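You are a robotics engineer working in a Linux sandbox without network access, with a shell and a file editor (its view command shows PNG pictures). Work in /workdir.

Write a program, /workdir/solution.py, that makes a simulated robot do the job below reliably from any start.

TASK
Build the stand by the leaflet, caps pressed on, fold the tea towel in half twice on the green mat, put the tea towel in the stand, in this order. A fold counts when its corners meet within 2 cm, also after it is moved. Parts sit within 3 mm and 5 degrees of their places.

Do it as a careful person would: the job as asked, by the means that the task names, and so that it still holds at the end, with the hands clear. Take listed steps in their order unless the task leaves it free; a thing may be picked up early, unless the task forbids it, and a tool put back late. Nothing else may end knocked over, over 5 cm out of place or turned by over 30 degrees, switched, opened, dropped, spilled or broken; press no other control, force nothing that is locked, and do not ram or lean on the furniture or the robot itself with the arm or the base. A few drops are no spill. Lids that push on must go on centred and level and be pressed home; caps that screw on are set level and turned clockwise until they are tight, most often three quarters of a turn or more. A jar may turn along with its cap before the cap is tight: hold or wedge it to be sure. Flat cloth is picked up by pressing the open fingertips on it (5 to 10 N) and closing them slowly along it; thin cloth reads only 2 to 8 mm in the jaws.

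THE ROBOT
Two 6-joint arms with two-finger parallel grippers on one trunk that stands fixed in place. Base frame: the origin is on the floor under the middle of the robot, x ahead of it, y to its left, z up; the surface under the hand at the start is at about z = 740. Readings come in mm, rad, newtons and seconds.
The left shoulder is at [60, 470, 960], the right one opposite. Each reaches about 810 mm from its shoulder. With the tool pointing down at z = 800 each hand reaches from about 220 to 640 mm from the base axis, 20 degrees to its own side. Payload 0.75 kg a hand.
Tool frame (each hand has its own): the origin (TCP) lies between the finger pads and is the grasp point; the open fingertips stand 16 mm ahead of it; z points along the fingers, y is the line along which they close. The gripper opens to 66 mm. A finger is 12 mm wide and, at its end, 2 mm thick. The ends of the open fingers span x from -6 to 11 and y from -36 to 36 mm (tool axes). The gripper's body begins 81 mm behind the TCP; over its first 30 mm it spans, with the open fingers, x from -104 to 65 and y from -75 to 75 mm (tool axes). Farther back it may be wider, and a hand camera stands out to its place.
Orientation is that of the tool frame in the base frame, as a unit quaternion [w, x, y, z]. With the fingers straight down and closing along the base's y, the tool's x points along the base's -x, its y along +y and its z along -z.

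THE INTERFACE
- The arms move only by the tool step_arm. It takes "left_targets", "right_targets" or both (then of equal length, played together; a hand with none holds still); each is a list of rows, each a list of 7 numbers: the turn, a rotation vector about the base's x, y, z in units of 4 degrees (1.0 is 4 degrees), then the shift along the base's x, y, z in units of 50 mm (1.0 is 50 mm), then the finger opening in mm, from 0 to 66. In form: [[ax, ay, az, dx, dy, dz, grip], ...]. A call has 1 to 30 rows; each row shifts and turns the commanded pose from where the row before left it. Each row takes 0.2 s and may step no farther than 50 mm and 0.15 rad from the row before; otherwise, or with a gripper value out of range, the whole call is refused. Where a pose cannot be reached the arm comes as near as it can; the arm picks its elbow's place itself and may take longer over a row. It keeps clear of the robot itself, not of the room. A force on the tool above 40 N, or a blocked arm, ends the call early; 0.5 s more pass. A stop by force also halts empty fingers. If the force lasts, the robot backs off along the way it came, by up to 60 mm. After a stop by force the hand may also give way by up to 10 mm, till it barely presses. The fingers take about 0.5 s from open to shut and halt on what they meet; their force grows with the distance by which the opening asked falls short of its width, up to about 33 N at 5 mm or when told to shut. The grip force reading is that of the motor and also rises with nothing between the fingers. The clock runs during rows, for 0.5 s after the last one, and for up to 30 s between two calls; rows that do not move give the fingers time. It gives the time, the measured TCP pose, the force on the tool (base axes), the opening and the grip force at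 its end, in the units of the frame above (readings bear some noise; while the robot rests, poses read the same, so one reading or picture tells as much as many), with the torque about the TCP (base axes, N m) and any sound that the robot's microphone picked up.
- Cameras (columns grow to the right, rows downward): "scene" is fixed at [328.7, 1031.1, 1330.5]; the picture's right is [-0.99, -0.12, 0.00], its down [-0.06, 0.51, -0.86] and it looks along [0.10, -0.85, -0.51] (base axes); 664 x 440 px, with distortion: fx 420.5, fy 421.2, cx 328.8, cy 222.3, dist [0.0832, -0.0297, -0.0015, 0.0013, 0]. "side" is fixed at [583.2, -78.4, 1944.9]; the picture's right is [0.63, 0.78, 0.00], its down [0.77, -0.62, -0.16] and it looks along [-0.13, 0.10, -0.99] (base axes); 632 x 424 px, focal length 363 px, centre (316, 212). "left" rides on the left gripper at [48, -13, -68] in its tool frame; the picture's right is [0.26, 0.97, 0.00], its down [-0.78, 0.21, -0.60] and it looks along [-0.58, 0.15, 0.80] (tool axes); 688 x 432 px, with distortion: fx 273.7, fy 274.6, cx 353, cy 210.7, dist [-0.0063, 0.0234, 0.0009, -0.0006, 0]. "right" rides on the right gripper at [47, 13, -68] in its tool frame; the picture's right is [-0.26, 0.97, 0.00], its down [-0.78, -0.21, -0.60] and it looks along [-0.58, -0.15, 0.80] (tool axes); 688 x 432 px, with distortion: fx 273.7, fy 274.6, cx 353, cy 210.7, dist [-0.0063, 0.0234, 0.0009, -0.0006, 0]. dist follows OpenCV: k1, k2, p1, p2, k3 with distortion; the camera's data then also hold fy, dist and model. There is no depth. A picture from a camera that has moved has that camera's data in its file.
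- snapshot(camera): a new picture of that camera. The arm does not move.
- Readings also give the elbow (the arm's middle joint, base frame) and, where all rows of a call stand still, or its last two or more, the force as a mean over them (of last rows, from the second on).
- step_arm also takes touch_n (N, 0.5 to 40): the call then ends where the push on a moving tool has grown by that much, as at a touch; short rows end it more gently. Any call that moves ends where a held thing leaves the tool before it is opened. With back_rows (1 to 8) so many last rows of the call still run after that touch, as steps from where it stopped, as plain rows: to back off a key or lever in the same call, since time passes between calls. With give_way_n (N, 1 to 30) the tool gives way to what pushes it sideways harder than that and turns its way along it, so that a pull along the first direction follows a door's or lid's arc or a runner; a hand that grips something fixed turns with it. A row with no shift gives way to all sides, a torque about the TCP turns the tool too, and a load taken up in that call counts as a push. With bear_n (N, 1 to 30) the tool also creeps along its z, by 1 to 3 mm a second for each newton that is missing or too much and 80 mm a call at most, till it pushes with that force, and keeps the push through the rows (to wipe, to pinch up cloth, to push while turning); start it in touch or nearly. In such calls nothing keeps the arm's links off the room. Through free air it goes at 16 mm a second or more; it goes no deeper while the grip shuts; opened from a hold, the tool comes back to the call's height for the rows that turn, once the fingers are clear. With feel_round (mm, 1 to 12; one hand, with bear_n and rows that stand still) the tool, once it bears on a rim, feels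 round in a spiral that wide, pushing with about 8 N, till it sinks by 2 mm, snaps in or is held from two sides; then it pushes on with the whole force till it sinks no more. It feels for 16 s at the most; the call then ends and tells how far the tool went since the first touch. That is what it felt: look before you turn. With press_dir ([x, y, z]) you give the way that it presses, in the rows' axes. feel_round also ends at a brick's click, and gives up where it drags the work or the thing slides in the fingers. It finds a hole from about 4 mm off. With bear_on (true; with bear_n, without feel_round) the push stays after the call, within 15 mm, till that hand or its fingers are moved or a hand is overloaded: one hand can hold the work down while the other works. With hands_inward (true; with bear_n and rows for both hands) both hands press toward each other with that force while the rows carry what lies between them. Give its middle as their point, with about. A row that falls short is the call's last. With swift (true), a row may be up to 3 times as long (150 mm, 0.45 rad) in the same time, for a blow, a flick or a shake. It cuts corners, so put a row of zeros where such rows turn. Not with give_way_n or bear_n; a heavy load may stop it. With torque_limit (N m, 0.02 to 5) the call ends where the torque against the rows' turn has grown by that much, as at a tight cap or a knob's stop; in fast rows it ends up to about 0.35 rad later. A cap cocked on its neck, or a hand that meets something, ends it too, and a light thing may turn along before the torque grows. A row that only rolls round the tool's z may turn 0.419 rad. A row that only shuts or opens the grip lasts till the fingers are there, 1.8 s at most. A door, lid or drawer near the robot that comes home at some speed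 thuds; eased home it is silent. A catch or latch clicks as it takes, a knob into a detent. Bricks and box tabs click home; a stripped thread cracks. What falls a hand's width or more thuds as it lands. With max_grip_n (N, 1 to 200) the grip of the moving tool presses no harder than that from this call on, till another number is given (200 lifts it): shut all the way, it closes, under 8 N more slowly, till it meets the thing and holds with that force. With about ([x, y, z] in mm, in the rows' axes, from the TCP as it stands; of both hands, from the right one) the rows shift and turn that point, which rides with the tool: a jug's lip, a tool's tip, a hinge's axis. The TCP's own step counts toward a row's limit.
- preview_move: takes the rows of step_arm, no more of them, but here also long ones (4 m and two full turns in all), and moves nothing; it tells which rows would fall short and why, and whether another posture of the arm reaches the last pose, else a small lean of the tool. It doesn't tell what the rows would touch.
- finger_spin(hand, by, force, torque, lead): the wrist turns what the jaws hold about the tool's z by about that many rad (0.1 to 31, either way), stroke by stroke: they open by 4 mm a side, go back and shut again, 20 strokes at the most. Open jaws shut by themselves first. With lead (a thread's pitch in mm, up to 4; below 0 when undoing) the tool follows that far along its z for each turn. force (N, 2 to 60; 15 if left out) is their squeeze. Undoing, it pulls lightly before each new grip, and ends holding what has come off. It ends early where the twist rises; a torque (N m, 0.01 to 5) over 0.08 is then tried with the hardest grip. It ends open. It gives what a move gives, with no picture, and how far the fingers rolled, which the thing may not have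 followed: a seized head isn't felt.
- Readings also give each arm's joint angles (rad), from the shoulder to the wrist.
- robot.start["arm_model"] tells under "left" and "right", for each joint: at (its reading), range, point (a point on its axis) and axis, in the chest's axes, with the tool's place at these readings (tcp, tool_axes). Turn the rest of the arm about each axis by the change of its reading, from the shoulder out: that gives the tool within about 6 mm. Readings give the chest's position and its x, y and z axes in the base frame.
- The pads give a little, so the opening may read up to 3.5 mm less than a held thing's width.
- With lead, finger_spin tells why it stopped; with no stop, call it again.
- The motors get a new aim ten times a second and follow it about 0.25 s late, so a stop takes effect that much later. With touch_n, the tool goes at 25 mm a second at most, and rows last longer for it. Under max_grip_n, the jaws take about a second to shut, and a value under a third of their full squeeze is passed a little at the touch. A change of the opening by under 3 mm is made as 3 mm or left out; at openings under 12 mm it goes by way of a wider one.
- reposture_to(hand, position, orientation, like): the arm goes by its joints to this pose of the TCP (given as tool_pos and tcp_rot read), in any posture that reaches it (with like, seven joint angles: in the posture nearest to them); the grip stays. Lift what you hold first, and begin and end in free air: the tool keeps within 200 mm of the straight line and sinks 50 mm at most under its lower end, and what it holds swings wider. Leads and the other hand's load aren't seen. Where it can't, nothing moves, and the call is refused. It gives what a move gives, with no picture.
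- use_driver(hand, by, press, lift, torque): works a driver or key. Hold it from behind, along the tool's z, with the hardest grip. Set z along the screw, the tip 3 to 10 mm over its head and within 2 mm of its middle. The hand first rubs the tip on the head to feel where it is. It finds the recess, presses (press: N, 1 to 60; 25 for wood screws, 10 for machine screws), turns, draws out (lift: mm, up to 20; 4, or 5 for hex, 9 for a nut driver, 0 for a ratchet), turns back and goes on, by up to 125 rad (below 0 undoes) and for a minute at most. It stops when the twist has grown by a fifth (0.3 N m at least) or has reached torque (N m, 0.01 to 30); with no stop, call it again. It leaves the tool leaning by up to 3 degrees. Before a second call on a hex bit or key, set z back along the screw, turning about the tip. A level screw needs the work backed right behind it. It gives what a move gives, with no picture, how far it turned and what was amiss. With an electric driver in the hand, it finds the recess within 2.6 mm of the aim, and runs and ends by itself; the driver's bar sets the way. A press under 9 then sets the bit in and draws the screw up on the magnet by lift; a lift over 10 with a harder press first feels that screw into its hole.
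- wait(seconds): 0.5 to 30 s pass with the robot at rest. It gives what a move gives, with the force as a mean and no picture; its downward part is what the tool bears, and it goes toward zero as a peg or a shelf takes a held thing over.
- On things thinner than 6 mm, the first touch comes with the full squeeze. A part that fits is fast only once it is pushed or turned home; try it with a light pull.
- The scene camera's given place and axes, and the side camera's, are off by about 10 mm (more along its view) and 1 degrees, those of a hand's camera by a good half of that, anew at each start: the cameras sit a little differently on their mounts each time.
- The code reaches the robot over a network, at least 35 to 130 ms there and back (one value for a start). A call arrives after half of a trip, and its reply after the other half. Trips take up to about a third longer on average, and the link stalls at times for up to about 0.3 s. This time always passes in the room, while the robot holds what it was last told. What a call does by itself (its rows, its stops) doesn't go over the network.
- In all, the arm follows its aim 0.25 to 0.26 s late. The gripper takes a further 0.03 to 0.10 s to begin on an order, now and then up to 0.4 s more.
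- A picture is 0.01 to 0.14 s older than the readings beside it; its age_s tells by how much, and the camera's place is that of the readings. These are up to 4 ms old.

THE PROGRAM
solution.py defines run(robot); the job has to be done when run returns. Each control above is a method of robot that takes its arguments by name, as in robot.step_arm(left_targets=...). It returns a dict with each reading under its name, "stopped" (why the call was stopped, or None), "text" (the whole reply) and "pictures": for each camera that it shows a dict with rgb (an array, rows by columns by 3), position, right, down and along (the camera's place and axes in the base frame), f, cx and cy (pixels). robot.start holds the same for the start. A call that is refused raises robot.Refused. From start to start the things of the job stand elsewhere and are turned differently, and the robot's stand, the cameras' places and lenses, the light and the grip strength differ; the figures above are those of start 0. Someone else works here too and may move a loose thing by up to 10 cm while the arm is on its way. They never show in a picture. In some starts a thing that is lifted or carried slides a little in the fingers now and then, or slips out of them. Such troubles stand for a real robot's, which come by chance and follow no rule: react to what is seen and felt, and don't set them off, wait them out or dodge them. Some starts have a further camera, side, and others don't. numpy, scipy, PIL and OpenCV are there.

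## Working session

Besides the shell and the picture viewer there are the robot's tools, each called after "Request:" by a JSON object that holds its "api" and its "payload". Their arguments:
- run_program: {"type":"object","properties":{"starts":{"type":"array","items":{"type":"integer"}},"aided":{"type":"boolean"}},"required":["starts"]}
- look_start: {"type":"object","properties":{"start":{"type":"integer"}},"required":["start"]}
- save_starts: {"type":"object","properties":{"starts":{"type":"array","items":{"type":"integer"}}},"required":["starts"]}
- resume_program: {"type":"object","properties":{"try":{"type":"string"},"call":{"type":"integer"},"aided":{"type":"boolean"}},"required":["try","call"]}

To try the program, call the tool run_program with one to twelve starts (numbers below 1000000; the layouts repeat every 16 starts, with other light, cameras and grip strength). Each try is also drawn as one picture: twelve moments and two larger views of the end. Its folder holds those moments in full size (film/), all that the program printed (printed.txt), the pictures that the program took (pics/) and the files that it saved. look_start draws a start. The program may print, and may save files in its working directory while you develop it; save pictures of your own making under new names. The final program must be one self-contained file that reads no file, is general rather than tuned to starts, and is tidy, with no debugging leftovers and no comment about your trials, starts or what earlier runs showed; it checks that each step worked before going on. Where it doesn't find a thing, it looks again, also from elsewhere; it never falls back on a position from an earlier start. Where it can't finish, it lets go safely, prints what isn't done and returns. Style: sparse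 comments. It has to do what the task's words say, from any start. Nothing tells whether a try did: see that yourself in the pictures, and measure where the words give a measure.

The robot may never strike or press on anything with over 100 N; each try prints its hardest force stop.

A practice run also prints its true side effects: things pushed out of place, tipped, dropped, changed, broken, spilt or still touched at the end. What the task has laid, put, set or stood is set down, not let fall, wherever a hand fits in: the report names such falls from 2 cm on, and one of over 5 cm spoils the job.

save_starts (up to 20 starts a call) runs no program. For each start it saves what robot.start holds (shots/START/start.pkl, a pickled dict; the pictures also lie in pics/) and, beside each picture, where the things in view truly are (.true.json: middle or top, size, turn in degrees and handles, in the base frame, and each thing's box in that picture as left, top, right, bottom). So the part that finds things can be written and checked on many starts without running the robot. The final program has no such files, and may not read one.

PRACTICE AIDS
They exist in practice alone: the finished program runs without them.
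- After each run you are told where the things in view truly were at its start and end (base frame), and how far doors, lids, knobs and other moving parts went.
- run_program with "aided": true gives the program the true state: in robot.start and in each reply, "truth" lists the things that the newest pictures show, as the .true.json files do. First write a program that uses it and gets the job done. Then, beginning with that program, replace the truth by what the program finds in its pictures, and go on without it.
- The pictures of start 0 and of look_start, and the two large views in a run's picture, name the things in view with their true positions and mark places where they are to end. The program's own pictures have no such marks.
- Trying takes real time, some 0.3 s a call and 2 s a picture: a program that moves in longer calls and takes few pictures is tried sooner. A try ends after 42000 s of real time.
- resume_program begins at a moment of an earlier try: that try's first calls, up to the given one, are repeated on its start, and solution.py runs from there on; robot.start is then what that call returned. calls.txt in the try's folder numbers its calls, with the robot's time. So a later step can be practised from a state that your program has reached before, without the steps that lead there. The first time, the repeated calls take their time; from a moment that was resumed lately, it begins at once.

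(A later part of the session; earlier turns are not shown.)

View /workdir/view/a.png

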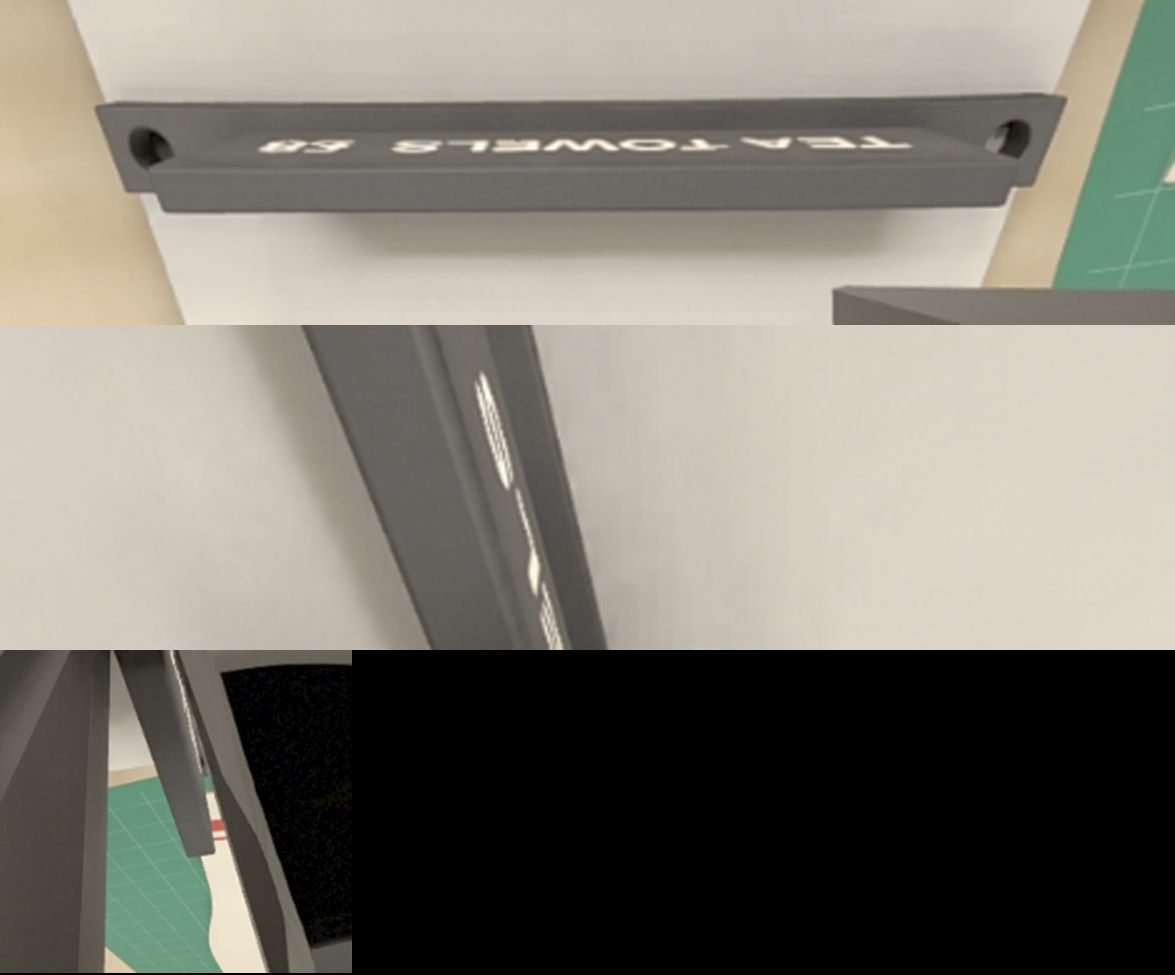

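```bash
cd /workdir/dev && python3 - <<'E'
from lib import *
s=shots('024_start0','bar')[0]
px=lambda p: (np.array(p,float)+0.5)/2.5-0.5+[130,0]
B=s.on_plane(px([(96,106),(1067,97),(127,192),(1032,186),(147,145),(1012,138)]),763)
print(B, norm(B[0]-B[1]), norm(B[0]-B[2]),norm(B[4]-B[5]))
T=frame(B[:4].mean(0)-11*UP,rz(bearing(B[1]-B[0])))
for z in (803,805,807):
    print(z,apply(inverse(T),s.on_plane(px([(150,168),(1015,163),(162,212),(1005,205)]),z)))
print(apply(inverse(T),s.on_plane(px([(236,134),(925,128)]),763)))
print(s.camera[:3,3])
E
```

```text
[[ 475.91 -451.92  763.  ]
 [ 504.94 -237.03  763.  ]
 [ 493.07 -454.45  763.  ]
 [ 522.33 -239.35  763.  ]
 [ 484.44 -444.64  763.  ]
 [ 511.23 -246.65  763.  ]] 216.8425457820538 17.34254102039305 199.7937252109996
803 [[-79.53   3.08  51.  ]
 [ 79.02   2.76  51.  ]
 [-80.09  -4.36  51.  ]
 [ 80.02  -4.22  51.  ]]
805 [[-78.45   3.41  53.  ]
 [ 77.85   3.09  53.  ]
 [-79.    -3.92  53.  ]
 [ 78.83  -3.79  53.  ]]
807 [[-77.37   3.74  55.  ]
 [ 76.67   3.43  55.  ]
 [-77.91  -3.49  55.  ]
 [ 77.64  -3.36  55.  ]]
[[-78.82   3.53  11.  ]
 [ 79.38   3.59  11.  ]]
[ 472.72 -345.75  943.58]
```

```bash
cd /workdir
grep -E "HELD|BAR|STAND" runs/024_start0/log.txt | head -30 | cut -c1-200
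python3 - <<'E'
import re
p='/workdir/src/e_find.py'; s=open(p).read()
s=s.replace("[[[-85, -4, SLAT_HEIGHT], [85, 4, 53]]]","[[[-80, -3.8, SLAT_HEIGHT], [80, 3.8, 53]]]")
open(p,'w').write(s)
p='/workdir/src/c_shot.py'; s=open(p).read()
s=s.replace('''    @functools.cached_property
    def colours(self):''','''    def cover(self, blocks, pose):
        """The pixels that blocks (low, high) at pose cover."""
        mask = np.zeros_like(self.clear)
        for low, high in blocks:
            corners = apply(pose, list(itertools.product(np.linspace(low[0], high[0], 15), *zip(low[1:], high[1:]))))
            ahead = corners[(corners - self.camera[:3, 3]) @ self.camera[:3, 2] > 10]
            if len(ahead):
                cv2.fillConvexPoly(mask, cv2.convexHull((8 * self.project(ahead)).round().astype(np.int32)), 1, shift=3)
        return mask

    def without(self, blocks, pose):
        """The same picture with the pixels of those blocks left out."""
        other = copy.copy(self)
        other.clear = self.clear & (1 - cv2.dilate(self.cover(blocks, pose), np.ones((15, 15))))
        other.__dict__.pop('colours', None)
        return other

    @functools.cached_property
    def colours(self):''')
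open(p,'w').write(s)
p='/workdir/src/a_geom.py'; s=open(p).read()
s=s.replace("import functools\n","import copy\nimport functools\n")
open(p,'w').write(s)
p='/workdir/src/b_arm.py'; s=open(p).read()
s=s.replace('''    def jaws(self''','''    def home_in(self, arm, pose, within=0.35, tries=14):
        """Comes down onto pose again and again, each time with only the joints that are still off."""
        want = arm.reading_for(pose)
        out, radius = toward(want[0]), norm((pose[:3, 3] - arm.shoulder)[:2])
        away = arm.reading_for(shifted(pose, 14 * UP + 3.5 * out)) - want
        away[SIDEWAYS] = rad([0.6, 0.8, 1.0])
        lag, back = arm.lag(want, -np.sign(away)), arm.lag(want, np.sign(away))
        moving, count, still = np.ones(6, bool), np.zeros(6), arm.aim
        for attempt in range(tries):
            rows = [want + away - back] * 2 + [want + share * away - lag for share in (0.5, 0.15, 0)]
            if self.send({arm: [np.where(moving, row, still) for row in rows]}):
                raise Trouble('the hand was stopped above the stand')
            count += moving
            lag += moving * (arm.read - arm.aim - lag) / np.minimum(count, 3)
            still = arm.aim.copy()
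            still[SIDEWAYS] = (arm.read - lag + back * -1 + (lag + back) / 2 + back)[SIDEWAYS] * 0 + (arm.read - (lag + back) / 2)[SIDEWAYS]
            miss, turn = apply(pose, TIP * UP) - apply(arm.pose, TIP * UP), turn_of(pose @ inverse(arm.pose))[2]
            allowed = within * (1 + 0.08 * attempt)
            swing = miss @ np.cross(UP, out)
            moving[0] = abs(swing) > allowed
            moving[[1, 2, 4]] = abs(miss @ out) > 1.3 * allowed or abs(miss[2]) > 2
            want[0] = arm.read[0] + moving[0] * swing / radius
            twist = turn - (want[0] - arm.read[0])
            moving[3], moving[5] = False, 130 * abs(twist) > allowed
            want[5] = arm.read[5] - twist
            say('      home', np.array([miss @ out, swing, miss[2], deg(turn)]), moving.astype(int))  #dev
            if not moving.any():
                break
        arm.goal, arm.slack = arm.pose, -np.sign(away)
        arm.slack[SIDEWAYS] = 0
        return still - arm.read

    def jaws(self''')
s=s.replace("still[SIDEWAYS] = (arm.read - lag + back * -1 + (lag + back) / 2 + back)[SIDEWAYS] * 0 + (arm.read - (lag + back) / 2)[SIDEWAYS]","still[SIDEWAYS] = (arm.read - (lag + back) / 2)[SIDEWAYS]")
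s=s.replace("OPEN = 66.0\n","OPEN = 66.0\nSIDEWAYS = [0, 3, 5]\n")
open(p,'w').write(s)
E
cat > dev/e23.py <<'E'
PADS = np.array([1.0, 0.0, 11.0])

def pivoted(held, angle):
    return frame(PADS, ry(angle)) @ shifted(held, -PADS)

def tilt_in_hand(shot, bar, held):
    far = -np.sign(held[0, 0])
    lanes = np.array([-1.5, 0, 1.5])
    def spots(xs, z): return np.array([[far * x, y, z] for x in xs for y in lanes])
    if bar is BOARD: dark, light = spots(np.arange(73, 80), 53), spots(np.arange(81, 88), 53)
    else: dark, light = spots(bar.span / 2 + np.arange(-4, 4.1), 11), spots(bar.span / 2 + np.array([-9, -8, -7, -6, 6, 7, 8, 9]), 11)
    angles = rad(np.arange(-9, 9, 0.04))
    poses = [shot.tool @ pivoted(held, a) for a in angles]
    inner, outer = (lookup(shot.smooth[..., 1], shot.project(np.array([apply(p, s) for p in poses]))) for s in (dark, light))
    half = outer.shape[1] // 2
    depth = (inner.mean(1) + 5) / ((outer.mean(1) if bar is BOARD else np.minimum(outer[:, :half].mean(1), outer[:, half:].mean(1))) + 5)
    return angles[depth.argmin()], depth.min()

def measure_stand(rig, stand, screens, bar=None, held=None):
    R = rig.right; ahead = bearing(stand[:, 0])
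    shots = [rig.look(R, apply(stand, [-100, 60, 0]), ahead - 0.2, 270, 12, 16, 'stand'), rig.look(R, apply(stand, [100, -60, 0]), ahead + 1.5, 270, 12, 18, 'stand')]
    if bar: shots = [s.without(bar.shape.blocks, s.tool @ held) for s in shots]
    shape = stand_shape(screens)
    pose = search(shape, stand, shots, np.array([5, 5, 0, 0, 0, 1.5]))
    pose, support = fit(shape, pose, shots, np.array([3, 3, 1, 0.1, 0.1, 1]))
    d = inverse(stand) @ pose
    say('STAND', pose[:3, 3], deg(bearing(pose[:, 0])), support, 'moved', d[:3, 3], deg(turn_of(d)))
    return pose

def logged_shots(rig, run):
    out = []
    with open(f'/workdir/runs/{run}/log.pkl', 'rb') as f:
        while True:
            try: e = pickle.load(f)
            except Exception: break
            if e[0] == 'shot':
                arm = getattr(rig, e[3]); o = arm.opening; arm.opening = e[7]
                s = Shot(e[4], arm); arm.opening = o; s.tag, s.n = e[2], e[1]; out.append(s)
    return out

def peck(rig, bar, held, stand, spot, off, zero):
    R = rig.right
    place = stand @ spot
    if (place @ inverse(held))[:3, 0] @ toward(handy(R, place[:3, 3], bearing(place[:, 0]))) > 0:
        spot = spot @ frame(axes=rz(np.pi)); place = stand @ spot
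    ends = apply(spot, bar.holes)
    tops = np.array([WOOD_TOP if x > 0 else RED_TOP for x in ends[:, 0]])
    entry = place @ frame([0, 0, tops.mean() - spot[2, 3]], ry(-(tops[1] - tops[0]) / bar.span))
    aim = nudge(entry, np.array([off[0], off[1], 0, 0, 0, deg(off[2] / 130)])) @ inverse(held)
    def err(): return apply(inverse(entry) @ R.pose @ held, bar.holes * [1, 1, 0]) - bar.holes * [1, 1, 0]
    rig.travel(R, raised(aim, 20), height=aim[2, 3] + 20)
    bias = rig.home_in(R, raised(aim, 4.5))
    say('  hover', err().ravel())
    top, q0, track = R.pose, R.read.copy(), []
    for k in range(1, 7):
        q = R.reading_for(raised(top, -2.5 * k))
        rig.send({R: [(R.aim + q + bias) / 2, q + bias]}); track.append(err())
        if track[-1][:, 2].mean() < -4.0: break
    shot = rig.shoot(R, 'engaged'); tilt, depth = tilt_in_hand(shot, bar, held); tilt -= zero
    cross = min(track, key=lambda e: abs(e[:, 2].mean() + 1))
    ok = abs(deg(tilt)) < 0.5 and track[-1][:, 2].mean() < -3.5
    say('  ENGAGED' if ok else '  BLOCKED', off, 'cross', cross.ravel(), 'end', track[-1].ravel(), 'k', k, 'tilt', deg(tilt), depth)
    keep('peck', ok, cross, track, deg(tilt), held[0, 0])
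    R.goal = R.pose
    rig.move(R, raised(top, 16), speed=60)
    shot = rig.shoot(R, 'lifted'); t2 = tilt_in_hand(shot, bar, held)[0] - zero
    say('   lifted', deg(t2))
    return pivoted(held, t2)

def run(robot):
    try:
        rig = resumed(robot, 0, '024_start0'); rig.__class__ = Hands; L, R = rig.arms
        R.grip = 0; S = logged_shots(rig, '024_start0')
        for arm in rig.arms: balance(arm, [s for s in S if s.tag == 'cal'], np.array([430, 0, CLOTH]))
        bar = LONG
        pre = [s for s in S if s.n == 87][0]; ref = [s for s in S if s.n == 94][0]
        pose = [p for k, p in find_slats([pre], (150, -200), (550, 200)) if k is bar][0]; pose[2, 3] = CLOTH
        pose, support = fit(bar.shape, search(bar.shape, pose, [pre], np.array([3, 3, 0, 0, 0, 1])), [pre], np.array([2, 2, 2, 0.1, 0.5, 1])); say(pose[:3, 3], support)
        held = inverse(ref.tool) @ pose; held[1, 3] = 0
        held = frame(held[:3, 3], rz(-wrap(bearing(held[:, 0]), np.pi)) @ held[:3, :3])
        p, support = fit(bar.shape, ref.tool @ held, [ref], np.array([0.01, 1, 0.1, 0.1, 0.1, 0.5]))
        held = inverse(ref.tool) @ p; zero = tilt_in_hand(ref, bar, held)[0]
        say('held', held[:3, 3], support, deg(zero))
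        stand, support = find_stand([s for s in S if s.tag == 'survey' and s.arm is R], (180, -760), (800, -100))
        rig.resync(R, raised(R.pose, 60))
        rng = np.random.default_rng(run_number())
        for n in range(16):
            if n % 2 == 0: stand = measure_stand(rig, stand, (), bar, held)
            off = np.zeros(3) if n % 8 < 2 else rng.normal(0, [0.7, 0.7, 0.3])
            held = peck(rig, bar, held, stand, frame([0, -100 if n < 8 else 100, 0]), off, zero)
            if abs(held[2, 0]) > 0.2: break
    except Exception:
        say(traceback.format_exc())
E
python3 - <<'E'
p='/workdir/src/f_hand.py'; s=open(p).read()
s=s.replace("slant, tilt), opening=OPEN)","slant, tilt), opening=OPEN if arm.grip else None)")
open(p,'w').write(s)
E
python3 dev/build.py dev/devtools.py dev/e23.py; sed -n 92,96p runs/024_start0/calls.txt
```

```text
STAND [ 498.81 -345.99  750.16] -7.68 0.8183231 moved [ 0.35 -0.01  0.54] [-0.03  0.11  0.03]
BAR price board [ 507.09 -346.81  750.4 ] 82.25 0.58747524
HELD 6.8 [-0.74 -2.14 44.96] [-0.73 -0.12 45.09] -0.13 [-0.37  0.3 ] 0.7097805 (np.float64(46.5), 0.48316875100135803)
BAR long slat [330.18 430.26 746.65] 92.61 0.818539
BAR long slat [342.55  -0.56 741.74] -179.81 0.97273713
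HELD 16.9 [-2.72  1.94 15.73] [-2.72  0.25 15.76] -0.56 [0.17 0.43] 0.87072015 (np.float64(-0.0), 0.4814673662185669)
STAND [ 497.93 -346.28  750.32] -7.91 0.83537287 moved [-0.83 -0.41  0.15] [-0.02  0.06 -0.23]
BAR long slat [348.56  -0.1  741.82] -179.3 0.9534077
HELD 16.9 [-1.3   1.05 15.64] [-1.31  0.18 15.69] -0.17 [0.04 0.34] 0.84171987 (np.float64(-0.0), 0.4758264124393463)
STAND [ 496.38 -346.35  750.34] -8.39 0.8398932 moved [-1.53 -0.28  0.01] [-0.   -0.02 -0.48]
BAR long slat [346.01  -0.83 741.74] -179.23 0.9701138
HELD 16.9 [-0.93  0.99 15.75] [-0.94  0.15 15.81] -0.33 [-0.14  0.22] 0.8614757 (np.float64(-0.0), 0.4676799178123474)
STAND [ 494.09 -346.3   750.33] -8.89 0.8441576 moved [-2.27 -0.28 -0.03] [ 0.02  0.04 -0.5 ]
BAR long slat [339.59  -3.55 733.97] 178.38 0.3185016
HELD 16.9 [-2.   -6.82 23.32] [-1.99 -0.2  23.3 ] -0.41 [-0.27 -0.39] 0.21180107 (np.float64(25.0), 0.5166821479797363)
STAND [ 494.29 -346.15  750.19] -8.98 0.8379109 moved [ 0.17  0.18 -0.14] [-0.01  0.02 -0.09]
BAR long slat [352.53   2.36 741.66] -179.69 0.9638844
HELD 16.9 [ 0.64  0.55 15.86] [ 0.66  0.14 15.95] -0.26 [-0.3   0.46] 0.81105053 (np.float64(-0.0), 0.4723397493362427)
STAND [ 491.51 -338.55  750.43] -7.22 0.052086934 moved [-3.93  7.07  0.2 ] [ 0.   -0.01  1.76]
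BAR long slat [349.43   4.95 744.84] -179.08 0.4945484
HELD 17.3 [ 1.05 -3.67 22.65] [ 1.05 -0.26 22.66] -0.01 [-0.14 -0.34] 0.09868151 (np.float64(15.0), 0.9476661086082458)
STAND [ 496.61 -333.56  750.43] -4.51 0.067004606 moved [4.43 5.6  0.04] [-0.01 -0.02  2.7 ]
BAR long slat [339.95   3.93 752.19] 177.72 0.950085
HELD 16.9 [-1.06 -0.95 15.78] [-1.12  0.16 15.75] 0.02 [0.03 0.31] 0.7752854 (np.float64(-0.0), 0.4676564931869507)
STAND [ 501.68 -331.06  749.31] -3.08 0.095213495 moved [ 4.86  2.89 -1.08] [-0.03 -0.    1.43]
BAR long slat [374.65 435.06 745.13] 92.9 0.98475635
BAR long slat [346.97   0.6  750.51] 179.28 0.98516136
HELD 16.9 [-1.78  1.27 16.02] [-1.87  0.01 15.9 ] 1.1 [0.89 0.35] 0.8166082 (np.float64(-0.0), 0.4983650743961334)
STAND [ 498.01 -336.76  749.31] -0.94 0.19483256 moved [-3.36 -5.9  -0.02] [-0.01 -0.01  2.14]
BAR short slat [499.45 479.69 747.42] 92.89 0.9831749
92 155.5 s step_arm
93 156.5 s step_arm
94 156.5 s snapshot
95 161.0 s step_arm
96 161.9 s step_arm
```

Request:
{"api": "resume_program", "payload": {"try": "024_start0", "call": 94}}

```text
start 0: the program ran to its end; ended at 516 s after 279 calls; force stops 0; side effects: stand slat0 is still touched; picture: runs/029_start0/film.png
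truly, at the start (base frame, mm): stand middle [499.0, -344.0, 779.0], turned -98.0 degrees; long slat middle [328.0, 432.0, 754.0], turned -87.0 degrees; long slat middle [371.0, 435.0, 754.0], turned -87.0 degrees; long slat middle [414.0, 437.0, 754.0], turned -87.0 degrees; long slat middle [457.0, 440.0, 754.0], turned -87.0 degrees; short slat middle [497.0, 482.0, 754.0], turned -87.0 degrees; short slat middle [540.0, 484.0, 754.0], turned -87.0 degrees; short slat middle [583.0, 486.0, 754.0], turned -87.0 degrees; short slat middle [628.0, 520.0, 754.0], turned 86.0 degrees; price board middle [499.0, -344.0, 778.0], turned -98.0 degrees; dowel cap middle [514.0, 295.0, 758.0], turned -160.0 degrees; dowel cap middle [628.0, 310.0, 758.0], turned -46.0 degrees; tea towel middle [433.0, 32.0, 741.0], its own corners [[327.0, 261.0, 741.0], [262.0, -134.0, 733.0], [532.0, -190.0, 741.0], [599.0, 205.0, 741.0]], 100% lying open; green mat top [485.0, 30.0, 740.0], turned -90.0 degrees; stand top [499.0, -344.0, 752.0], turned -98.0 degrees
truly, at the end (base frame, mm): stand middle [497.0, -345.0, 779.0], turned -97.0 degrees; long slat middle [509.0, -248.0, 833.0], turned -8.0 degrees; long slat middle [371.0, 435.0, 754.0], turned -87.0 degrees; long slat middle [414.0, 437.0, 754.0], turned -87.0 degrees; long slat middle [457.0, 440.0, 754.0], turned -87.0 degrees; short slat middle [497.0, 482.0, 754.0], turned -87.0 degrees; short slat middle [540.0, 484.0, 754.0], turned -87.0 degrees; short slat middle [583.0, 486.0, 754.0], turned -87.0 degrees; short slat middle [628.0, 520.0, 754.0], turned 86.0 degrees; price board middle [471.0, -531.0, 766.0], turned 173.0 degrees; dowel cap middle [514.0, 295.0, 758.0], turned -160.0 degrees; dowel cap middle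 [628.0, 310.0, 758.0], turned -46.0 degrees; tea towel middle [432.0, 29.0, 741.0], its own corners [[320.0, 252.0, 741.0], [263.0, -135.0, 734.0], [533.0, -191.0, 741.0], [593.0, 205.0, 741.0]], 100% lying open; green mat top [485.0, 30.0, 740.0], turned -90.0 degrees; stand top [497.0, -345.0, 752.0], turned -97.0 degrees; slat board middle [478.0, 441.0, 744.0], turned -87.0 degrees
```

```bash
cd /workdir && cat runs/029_start0/log.txt | grep -v "shot " | sed -E 's/ +/ /g' | cut -c1-200 | head -90
```

```text
[342.59 -0.56 741.74] 0.97264224
held [-2.53 0.25 15.66] 0.85246295 -0.04
STAND [ 498.74 -346.11 750.92] -7.69 0.9349977 moved [ 0.28 -0.13 1.29] [-0.03 0.06 0.02]
 home [0.91 0.27 0.77 0.22] [0 1 1 0 1 1]
 home [ 0.99 0.45 1.76 -0.36] [1 1 1 0 1 1]
 home [ 0.07 0.22 0.57 -0.01] [0 0 0 0 0 0]
 hover [-0.13 0.21 3.66 -0.13 0.25 4.18]
 ENGAGED [0. 0. 0.] cross [ 0.44 -0.28 -1.11 0.44 -0.21 -0.58] end [ 1.01 -0.1 -5.92 1.01 0. -5.87] k 4 tilt 0.12 0.57262534
 lifted 0.12
 home [ 2.11 1.01 2.47 -0.01] [1 1 1 0 1 0]
 home [ 0.36 -0.57 -0.74 -0.35] [1 0 0 0 0 1]
 home [ 1.3 -0.04 0.95 -0.13] [0 1 1 0 1 0]
 home [-0.27 0.89 0.35 -0.36] [1 0 0 0 0 1]
 home [0.07 0.07 0.45 0.1 ] [0 0 0 0 0 0]
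 hover [-0.1 0.3 4.34 -0.11 -0.14 3.77]
 ENGAGED [0. 0. 0.] cross [ 0.62 0.44 -0.79 0.62 0.03 -0.83] end [ 0.99 -0.12 -7.26 0.99 0.03 -5.76] k 4 tilt -0.12 0.5857693
 lifted -0.12
STAND [ 498.46 -346.41 750.61] -7.73 0.9500178 moved [-0.24 -0.33 -0.31] [-0.01 0. -0.03]
 home [ 2.45 0.75 2.8 -0.07] [1 1 1 0 1 1]
 home [-0.49 0.75 -0.6 0.16] [1 1 1 0 1 0]
 home [-0.57 -0.88 -0.19 -0.29] [1 1 1 0 1 0]
 home [ 0.79 -0.07 -2.01 -0.3 ] [0 1 1 0 1 1]
 home [-0.42 -0.29 0.19 0.04] [0 0 0 0 0 0]
 hover [-0.8 -0.18 4.84 -0.8 -0.49 3.78]
 ENGAGED [-0.27 0.03 -0.05] cross [-0.77 -0.62 1.57 -0.78 -0.4 -0.49] end [ 0.73 -0.7 -8.01 0.73 -0.41 -8.02] k 5 tilt 0.48 0.7132842
 lifted 0.56
 home [ 2.76 2.24 3.35 -0.2 ] [1 1 1 0 1 1]
 home [-0.2 -0.86 0.15 0.15] [1 0 0 0 0 1]
 home [ 0.47 -0.68 0.96 0.16] [1 0 0 0 0 1]
 home [ 0.7 -0.39 1.35 0.16] [0 1 1 0 1 0]
 home [-0.26 -0.01 -0.92 0.04] [0 0 0 0 0 0]
 hover [-0.58 0.12 4.97 -0.58 -0.16 5.83]
 ENGAGED [-0.12 0.04 -0.07] cross [ 0.46 0.16 -0.49 0.46 -0.09 0.41] end [ 1.19 -0.26 -5.33 1.18 0.06 -4.46] k 4 tilt 0.12 0.572153
 lifted 0.12
STAND [ 498.4 -346.43 750.93] -7.89 0.93495613 moved [-0.06 -0.03 0.33] [-0. 0.03 -0.16]
 home [2.32 0.91 2.48 0.33] [1 1 1 0 1 1]
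 home [-0.26 1.26 1.08 -0.26] [1 0 0 0 0 1]
 home [ 1.06 -1.2 1.49 -0.02] [1 1 1 0 1 0]
 home [ 0.67 0.3 -0.32 -0.14] [0 1 1 0 1 0]
 home [-0.48 0.58 -0.91 -0.25] [1 0 0 0 0 1]
 home [ 1.11 -0.63 1.49 -0.37] [1 1 1 0 1 1]
 home [ 1.68 1.31 -0.32 -0.14] [1 1 1 0 1 1]
 home [ 0.27 -0.21 1.68 0.09] [0 0 0 0 0 0]
 hover [ 0.41 -0.12 2.65 0.41 -0.24 2.99]
 ENGAGED [ 0.21 -0.03 0.17] cross [ 0.38 -0.77 -0.77 0.38 -0.3 -0.94] end [ 0.99 -1.23 -6.4 0.99 -0.23 -5.49] k 4 tilt 0.12 0.56814563
 lifted 0.08
 home [ 2.36 -0.39 2.2 0.25] [1 1 1 0 1 1]
 home [ 1.26 1.49 1.1 -0.33] [1 1 1 0 1 1]
 home [ 0.2 0.37 -0.68 0.14] [0 0 0 0 0 0]
 hover [-0.54 0.74 4.84 -0.55 -0.43 5.5 ]
 BLOCKED [-0.46 -0.25 -0.26] cross [-0.89 0.42 -0.36 -0.89 -0.71 0.3 ] end [-1.05 0.58 0.08 -1.05 -0.56 0.26] k 6 tilt 0.04 0.56058013
 lifted -0.12
STAND [ 498.21 -346.17 750.97] -7.87 0.9301528 moved [-0.22 0.23 0.04] [-0.01 0.03 0.01]
 home [ 2.08 0.81 4.3 -0.19] [1 1 1 0 1 1]
 home [ 1.83 -0.56 -2.4 0.28] [1 1 1 0 1 1]
 home [ 0.95 0.2 -0.49 -0.07] [0 1 1 0 1 0]
 home [ 0.52 0.1 -0.09 -0.08] [0 0 0 0 0 0]
 hover [-0.86 -1.54 4.6 -0.86 -1.17 4.6 ]
 BLOCKED [-1.17 -1.56 0.02] cross [-2.29 -1.68 3.01 -2.3 -1.31 0.41] end [-2.7 -1.97 3.51 -2.73 -1.61 -0.09] k 6 tilt 1.48 0.5770196
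 lifted 1.4
 home [2.81 0.96 2.23 0.06] [1 1 1 0 1 0]
 home [-0.44 -0.51 -0.38 -0.51] [1 0 0 0 0 1]
 home [-0.09 -2.54 1.02 0.06] [1 0 0 0 0 1]
 home [-0.07 0.36 1.41 0.06] [0 0 0 0 0 0]
 hover [-0.84 0.13 3.3 -0.84 -0.5 2.86]
 BLOCKED [-0.58 -0.53 -0.17] cross [-3.01 -0.35 3.22 -3.03 -0.95 -0.3 ] end [-3.01 -0.35 3.22 -3.03 -0.95 -0.3 ] k 6 tilt 1.4 0.5882768
 lifted 1.2
STAND [ 498.06 -346.51 750.54] -8.0 0.940635 moved [-0.1 -0.36 -0.44] [ 0.04 0.06 -0.13]
 home [4. 0.11 2.53 0.21] [0 1 1 0 1 1]
 home [0.93 0.9 2.26 0.11] [1 1 1 0 1 0]
 home [ 0.5 -0.84 1.05 -0.35] [1 0 0 0 0 1]
 home [ 0.45 1.25 1.54 -0.12] [1 0 0 0 0 1]
 home [ 1.29 -0.51 3.54 -0.12] [1 1 1 0 1 0]
 home [ 1.14 1.01 -0.06 -0.12] [1 1 1 0 1 1]
 home [-0.86 1.65 -0.76 -0.24] [1 1 1 0 1 1]
 home [-0.75 -0.21 0.76 -0.01] [0 1 1 0 1 0]
 home [-0.06 -0.13 0.84 -0.13] [0 0 0 0 0 0]
 hover [-0.11 -0.45 4. -0.11 0.16 3.32]
 ENGAGED [0. 0. 0.] cross [0.93 0.22 0.15 0.93 0.82 1. ] end [ 1.03 0.01 -5.71 1.02 0.64 -4.36] k 3 tilt 0.24 0.6064024
 lifted 0.24
 home [ 1.32 -0.15 5.72 -0.04] [0 1 1 0 1 0]
 home [ 2.64 0.48 -1.04 0. ] [1 1 1 0 1 0]
 home [ 0.92 -1.15 -0.25 -0.23] [1 1 1 0 1 0]
 home [-0.01 1.34 -0.87 -0.24] [1 0 0 0 0 1]
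 home [1.77 0.4 1.21 0.21] [0 1 1 0 1 1]
 home [-0.08 0.21 0.02 -0.14] [0 0 0 0 0 0]
 hover [-0.35 -0.2 5.05 -0.35 0.43 3.91]
 BLOCKED [0. 0. 0.] cross [1.12 0.31 0.59 1.12 0.95 0.46] end [ 1.09 -0.09 -5.4 1.09 1.11 -5.54] k 4 tilt 1.08 0.646613
 lifted 1.16
STAND [ 497.59 -347.2 750.29] -7.79 0.9469843 moved [-0.37 -0.75 -0.25] [0.01 0.03 0.21]
```

```bash
cd /workdir/dev && python3 - <<'E'
from lib import *
for _,ok,cross,track,tilt,h in records('029_start0','peck'):
    print('OK ' if ok else 'blk',round(tilt,2),' | '.join('%.1f (%.1f %.1f) z %.1f %.1f'%(e[0,0],e[0,1],e[1,1],e[0,2],e[1,2]) for e in track[:5]))
E
grep -E "STAND" ../runs/029_start0/log.txt | cut -c1-120
```

```text
OK  0.12 1.0 (0.2 0.3) z 1.0 1.5 | 0.4 (-0.3 -0.2) z -1.1 -0.6 | 0.8 (-0.1 0.0) z -4.1 -3.6 | 1.0 (-0.1 0.0) z -5.9 -5.9
OK  -0.12 0.3 (0.2 -0.2) z 2.3 2.2 | 0.6 (0.4 0.0) z -0.8 -0.8 | 1.0 (0.2 -0.2) z -4.4 -3.4 | 1.0 (-0.1 0.0) z -7.3 -5.8
OK  0.48 -0.5 (-0.2 -0.5) z 2.6 1.5 | -0.7 (-0.3 -0.6) z 1.6 0.0 | -0.8 (-0.3 -0.6) z 1.5 -0.1 | -0.8 (-0.6 -0.4) z 1.6 -0.5 | 0.7 (-0.7 -0.4) z -8.0 -8.0
OK  0.12 -0.1 (0.2 -0.0) z 3.2 3.5 | 0.5 (0.2 -0.1) z -0.5 0.4 | 1.1 (-0.4 -0.1) z -3.7 -2.3 | 1.2 (-0.3 0.1) z -5.3 -4.5
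OK  0.12 0.2 (-0.1 -0.2) z -0.2 0.2 | 0.4 (-0.8 -0.3) z -0.8 -0.9 | 1.1 (-1.0 0.0) z -3.3 -2.9 | 1.0 (-1.2 -0.2) z -6.4 -5.5
blk 0.04 -0.3 (0.6 -0.5) z 2.5 3.7 | -0.7 (0.4 -0.8) z -0.1 1.1 | -0.8 (0.3 -0.8) z -0.3 0.4 | -0.9 (0.4 -0.7) z -0.4 0.3 | -1.0 (0.6 -0.5) z 0.1 0.3
blk 1.48 -1.7 (-1.8 -1.4) z 3.4 1.8 | -1.7 (-1.8 -1.4) z 2.9 1.3 | -1.8 (-1.6 -1.2) z 3.0 0.9 | -2.0 (-1.6 -1.3) z 2.9 0.9 | -2.3 (-1.7 -1.3) z 3.0 0.4
blk 1.4 -1.0 (-0.1 -0.7) z 2.2 1.8 | -1.2 (-0.1 -0.7) z 2.1 1.7 | -1.4 (-0.1 -0.7) z 2.3 1.4 | -1.4 (-0.1 -0.7) z 2.4 1.0 | -1.6 (-0.1 -0.8) z 2.7 0.7
OK  0.24 0.9 (0.2 0.8) z 0.1 1.0 | 0.8 (-0.1 0.5) z -3.1 -2.3 | 1.0 (0.0 0.6) z -5.7 -4.4
blk 1.08 -0.2 (-0.1 0.6) z 4.8 3.6 | 1.1 (0.3 1.0) z 0.6 0.5 | 1.1 (-0.1 1.1) z -3.7 -3.8 | 1.1 (-0.1 1.1) z -5.4 -5.5
blk 2.68 0.3 (0.3 1.5) z 3.7 1.2 | 0.2 (0.2 0.9) z 2.5 -0.4 | 0.4 (-0.2 1.1) z -0.6 -3.6 | 0.4 (-0.4 0.9) z -4.6 -8.1
blk 1.12 1.0 (2.5 3.9) z 2.9 1.8 | 0.9 (2.5 3.9) z 2.9 1.8 | 0.8 (2.3 3.7) z 3.0 1.4 | 0.5 (2.3 3.7) z 2.9 1.3 | -0.7 (1.3 2.8) z 3.4 -0.2
OK  0.48 0.6 (-1.6 -0.3) z 2.9 0.1 | 0.4 (-2.1 -0.3) z 1.4 -1.9 | 0.1 (-2.2 -0.4) z -1.5 -4.8 | 0.5 (-2.2 -0.4) z -4.3 -7.0
blk -1.96 1.2 (2.0 2.3) z 4.1 0.1 | 0.8 (1.9 2.2) z 2.7 -1.9 | 0.2 (1.9 2.2) z 1.9 -3.7 | 0.6 (1.6 2.0) z -0.4 -5.4 | 1.0 (1.4 2.3) z -3.5 -9.0
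blk -2.4 -0.1 (0.9 0.5) z 4.4 0.5 | 0.3 (1.0 0.6) z 1.8 -1.5 | 0.2 (0.6 0.8) z 1.7 -2.2 | 1.0 (0.8 0.9) z -2.5 -5.4 | 1.2 (1.1 1.2) z -4.2 -7.1
blk 1.04 -0.5 (-0.3 0.8) z 1.3 1.5 | -0.1 (-0.5 0.6) z 0.6 0.3 | 0.5 (-1.3 0.3) z -3.8 -3.7 | 0.8 (-1.1 0.5) z -7.9 -7.2
STAND [ 498.74 -346.11  750.92] -7.69 0.9349977 moved [ 0.28 -0.13  1.29] [-0.03  0.06  0.02]
STAND [ 498.46 -346.41  750.61] -7.73 0.9500178 moved [-0.24 -0.33 -0.31] [-0.01  0.   -0.03]
STAND [ 498.4  -346.43  750.93] -7.89 0.93495613 moved [-0.06 -0.03  0.33] [-0.    0.03 -0.16]
STAND [ 498.21 -346.17  750.97] -7.87 0.9301528 moved [-0.22  0.23  0.04] [-0.01  0.03  0.01]
STAND [ 498.06 -346.51  750.54] -8.0 0.940635 moved [-0.1  -0.36 -0.44] [ 0.04  0.06 -0.13]
STAND [ 497.59 -347.2   750.29] -7.79 0.9469843 moved [-0.37 -0.75 -0.25] [0.01 0.03 0.21]
STAND [ 497.16 -347.47  750.21] -7.66 0.9448275 moved [-0.39 -0.32 -0.09] [0.02 0.04 0.13]
STAND [ 497.26 -347.72  750.36] -7.63 0.9527193 moved [ 0.14 -0.24  0.15] [-0.02  0.03  0.03]
```

```bash
cd /workdir/dev
python3 - <<'E'
from lib import *
A=Arm('left',start(0))
for s in range(16):
    T=truth_things(s); out=[]
    for t in sorted([t for t in T if t['name'] in('long slat','short slat','dowel cap') and 'centre' in t],key=lambda t:norm(np.array(t['centre'][:2])-A.shoulder[:2])):
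        c=np.array(t['centre'],float); 
        if t['name']=='dowel cap': out.append('c(%d,%d,%d)'%(c[0],c[1],c[2])); continue
        tips=c-[0,0,2]; P=tool_pose(tips+16*UP,handy(A,tips,rad(t['yaw']))); Q=leaned(A,P,tips,0.03)
        out.append('%s%d/%d'%(t['name'][0].upper(),norm(c[:2]-A.shoulder[:2]),round(deg(norm(turn_of(Q@inverse(P))))))+('t' if c[2]<750 else ''))
    ys=[t for t in T if t['name']=='long slat' and 'centre' in t]
    print(s,'yaw',sorted({t['yaw'] for t in ys}),'y',[int(t['centre'][1]) for t in ys][:2],' '.join(out))
E
```

```text
0 yaw [-87.0] y [432, 435] L270/0 L312/0 L355/0 L398/0 S437/0 S480/0 c(514,295,758) S523/0 S570/0 c(628,310,758)
1 yaw [-88.0] y [313, 314] L283/0 L319/0 L355/0 L394/0 S421/0 c(470,206,759) S554/0 S579/0t c(596,245,759) S701/36t
2 yaw [-91.0, 80.0] y [219, 346] L339/0 L359/0 L379/0 L420/0 S453/0 S495/0 c(547,194,758) S570/0 c(609,207,758) S674/26t
3 yaw [-90.0] y [445, 445] L226/0 L269/0 L311/0 L353/0 S396/0 c(459,288,758) S439/0 S482/0 S562/0 c(674,352,749)
4 yaw [-87.0] y [462, 464] L223/0 L265/0 L307/0 L350/0 S394/0 S436/0 c(518,356,758) S479/0 S522/0 c(741,383,749)
5 yaw [-89.0] y [315, 316] L318/0 L355/0 L394/0 L433/0 S461/0 S503/0 S545/0 c(534,192,758) S679/28 c(708,175,749)
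6 yaw [-89.0, 90.0] y [456, 457] L236/0 L279/0 L334/0 L364/0 S407/0 S459/0 c(503,283,751) S492/0 c(606,349,758) S616/8t
7 yaw [-89.0] y [308, 309] L274/0 L310/0 L347/0 L385/0 S410/0 S451/0 S493/0 c(508,181,758) S700/36t c(688,157,749)
8 yaw [-90.0, 57.0] y [395, 395] L237/0 L278/0 L360/0 S397/0 S439/0 c(480,270,758) S483/0 c(523,274,758) S526/0 L676/28t
9 yaw [-93.0] y [394, 392] L288/0 L330/0 L371/0 L414/0 S453/0 c(548,357,758) S538/0 S581/0 c(642,241,758) S702/38t
10 yaw [-90.0] y [395, 395] L237/0 L278/0 L319/0 L360/0 S397/0 S440/0 c(480,270,758) c(655,333,749) S615/8 S667/24t
11 yaw [-80.0] y [431, 439] L249/0 L290/0 L331/0 L373/0 S409/0 S451/0 S494/0 c(578,361,758) S578/0 c(614,301,749)
12 yaw [-82.0, 96.0] y [302, 348] L305/0t L352/0 L391/0 L430/0 S457/0 S498/0 S539/0 c(575,238,758) S624/10 c(651,239,758)
13 yaw [-93.0] y [477, 475] L221/0 L263/0 L306/0 L348/0 c(452,323,758) S438/0 S480/0 S522/0 c(568,324,758) S686/30t
14 yaw [-90.0, -89.0] y [405, 406] L256/0 L297/0 L354/0 L381/0 S419/0 S461/0 c(503,300,758) S504/0 S543/0 c(581,303,758)
15 yaw [-88.0] y [441, 443] L285/0 L328/0 L369/0 L412/0 S454/0 S497/0 c(540,296,758) S558/0 S582/0 c(734,379,749)
```

```bash
cd /workdir/dev && grep -n -B1 "BAR" ../runs/024_start9/log.txt | tail -3 | cut -c1-140; python3 - <<'E'
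from lib import *
ims=[]
for r,k in (('024_start9',-1),('024_start0',5)):
    s=shots(r,'bar')[k]; c=s.on_plane([[353,60]],760)[0]
    H=find_holes([s],Chart(c[:2]-200,c[:2]+200,1.0),756); F=find_slats([s],c[:2]-200,c[:2]+200)
    print(r,s.n,[(h[0],h[1][:2]) for h in H],[(b.name,xyy(p)) for b,p in F])
    im=s.rgb.copy(); dots(im,s.project([h[1] for h in H]),(0,0,255),2); ims.append(im[:200]); ims.append(PAL[s.colours][:200])
grid(ims)
E
```

```text
--
39-   shot 73 left bar t 114.2 [348.23 382.33 877.73]
40:BAR long slat [330.62 384.07 736.59] -90.2 0.27230808
024_start9 73 [(5, array([317.69, 309.55])), (5, array([327.69, 485.55])), (5, array([328.69, 502.55])), (5, array([328.69, 259.55])), (5, array([329.69, 518.55])), (5, array([343.69, 524.55])), (5, array([387.69, 522.55])), (3, array([508.69, 319.55]))] [('long slat', array([328.69, 381.05, 745.  , -90.  ])), ('long slat', array([378.62, 392.87, 745.  , -94.  ])), ('short slat', array([516.54, 419.24, 745.  ,  85.5 ]))]
024_start0 178 [(5, array([421.21,  16.56])), (5, array([471.21,   4.56])), (5, array([218.21,  -1.44]))] [('long slat', array([ 344.71,    1.56,  745.  , -178.64]))]
```

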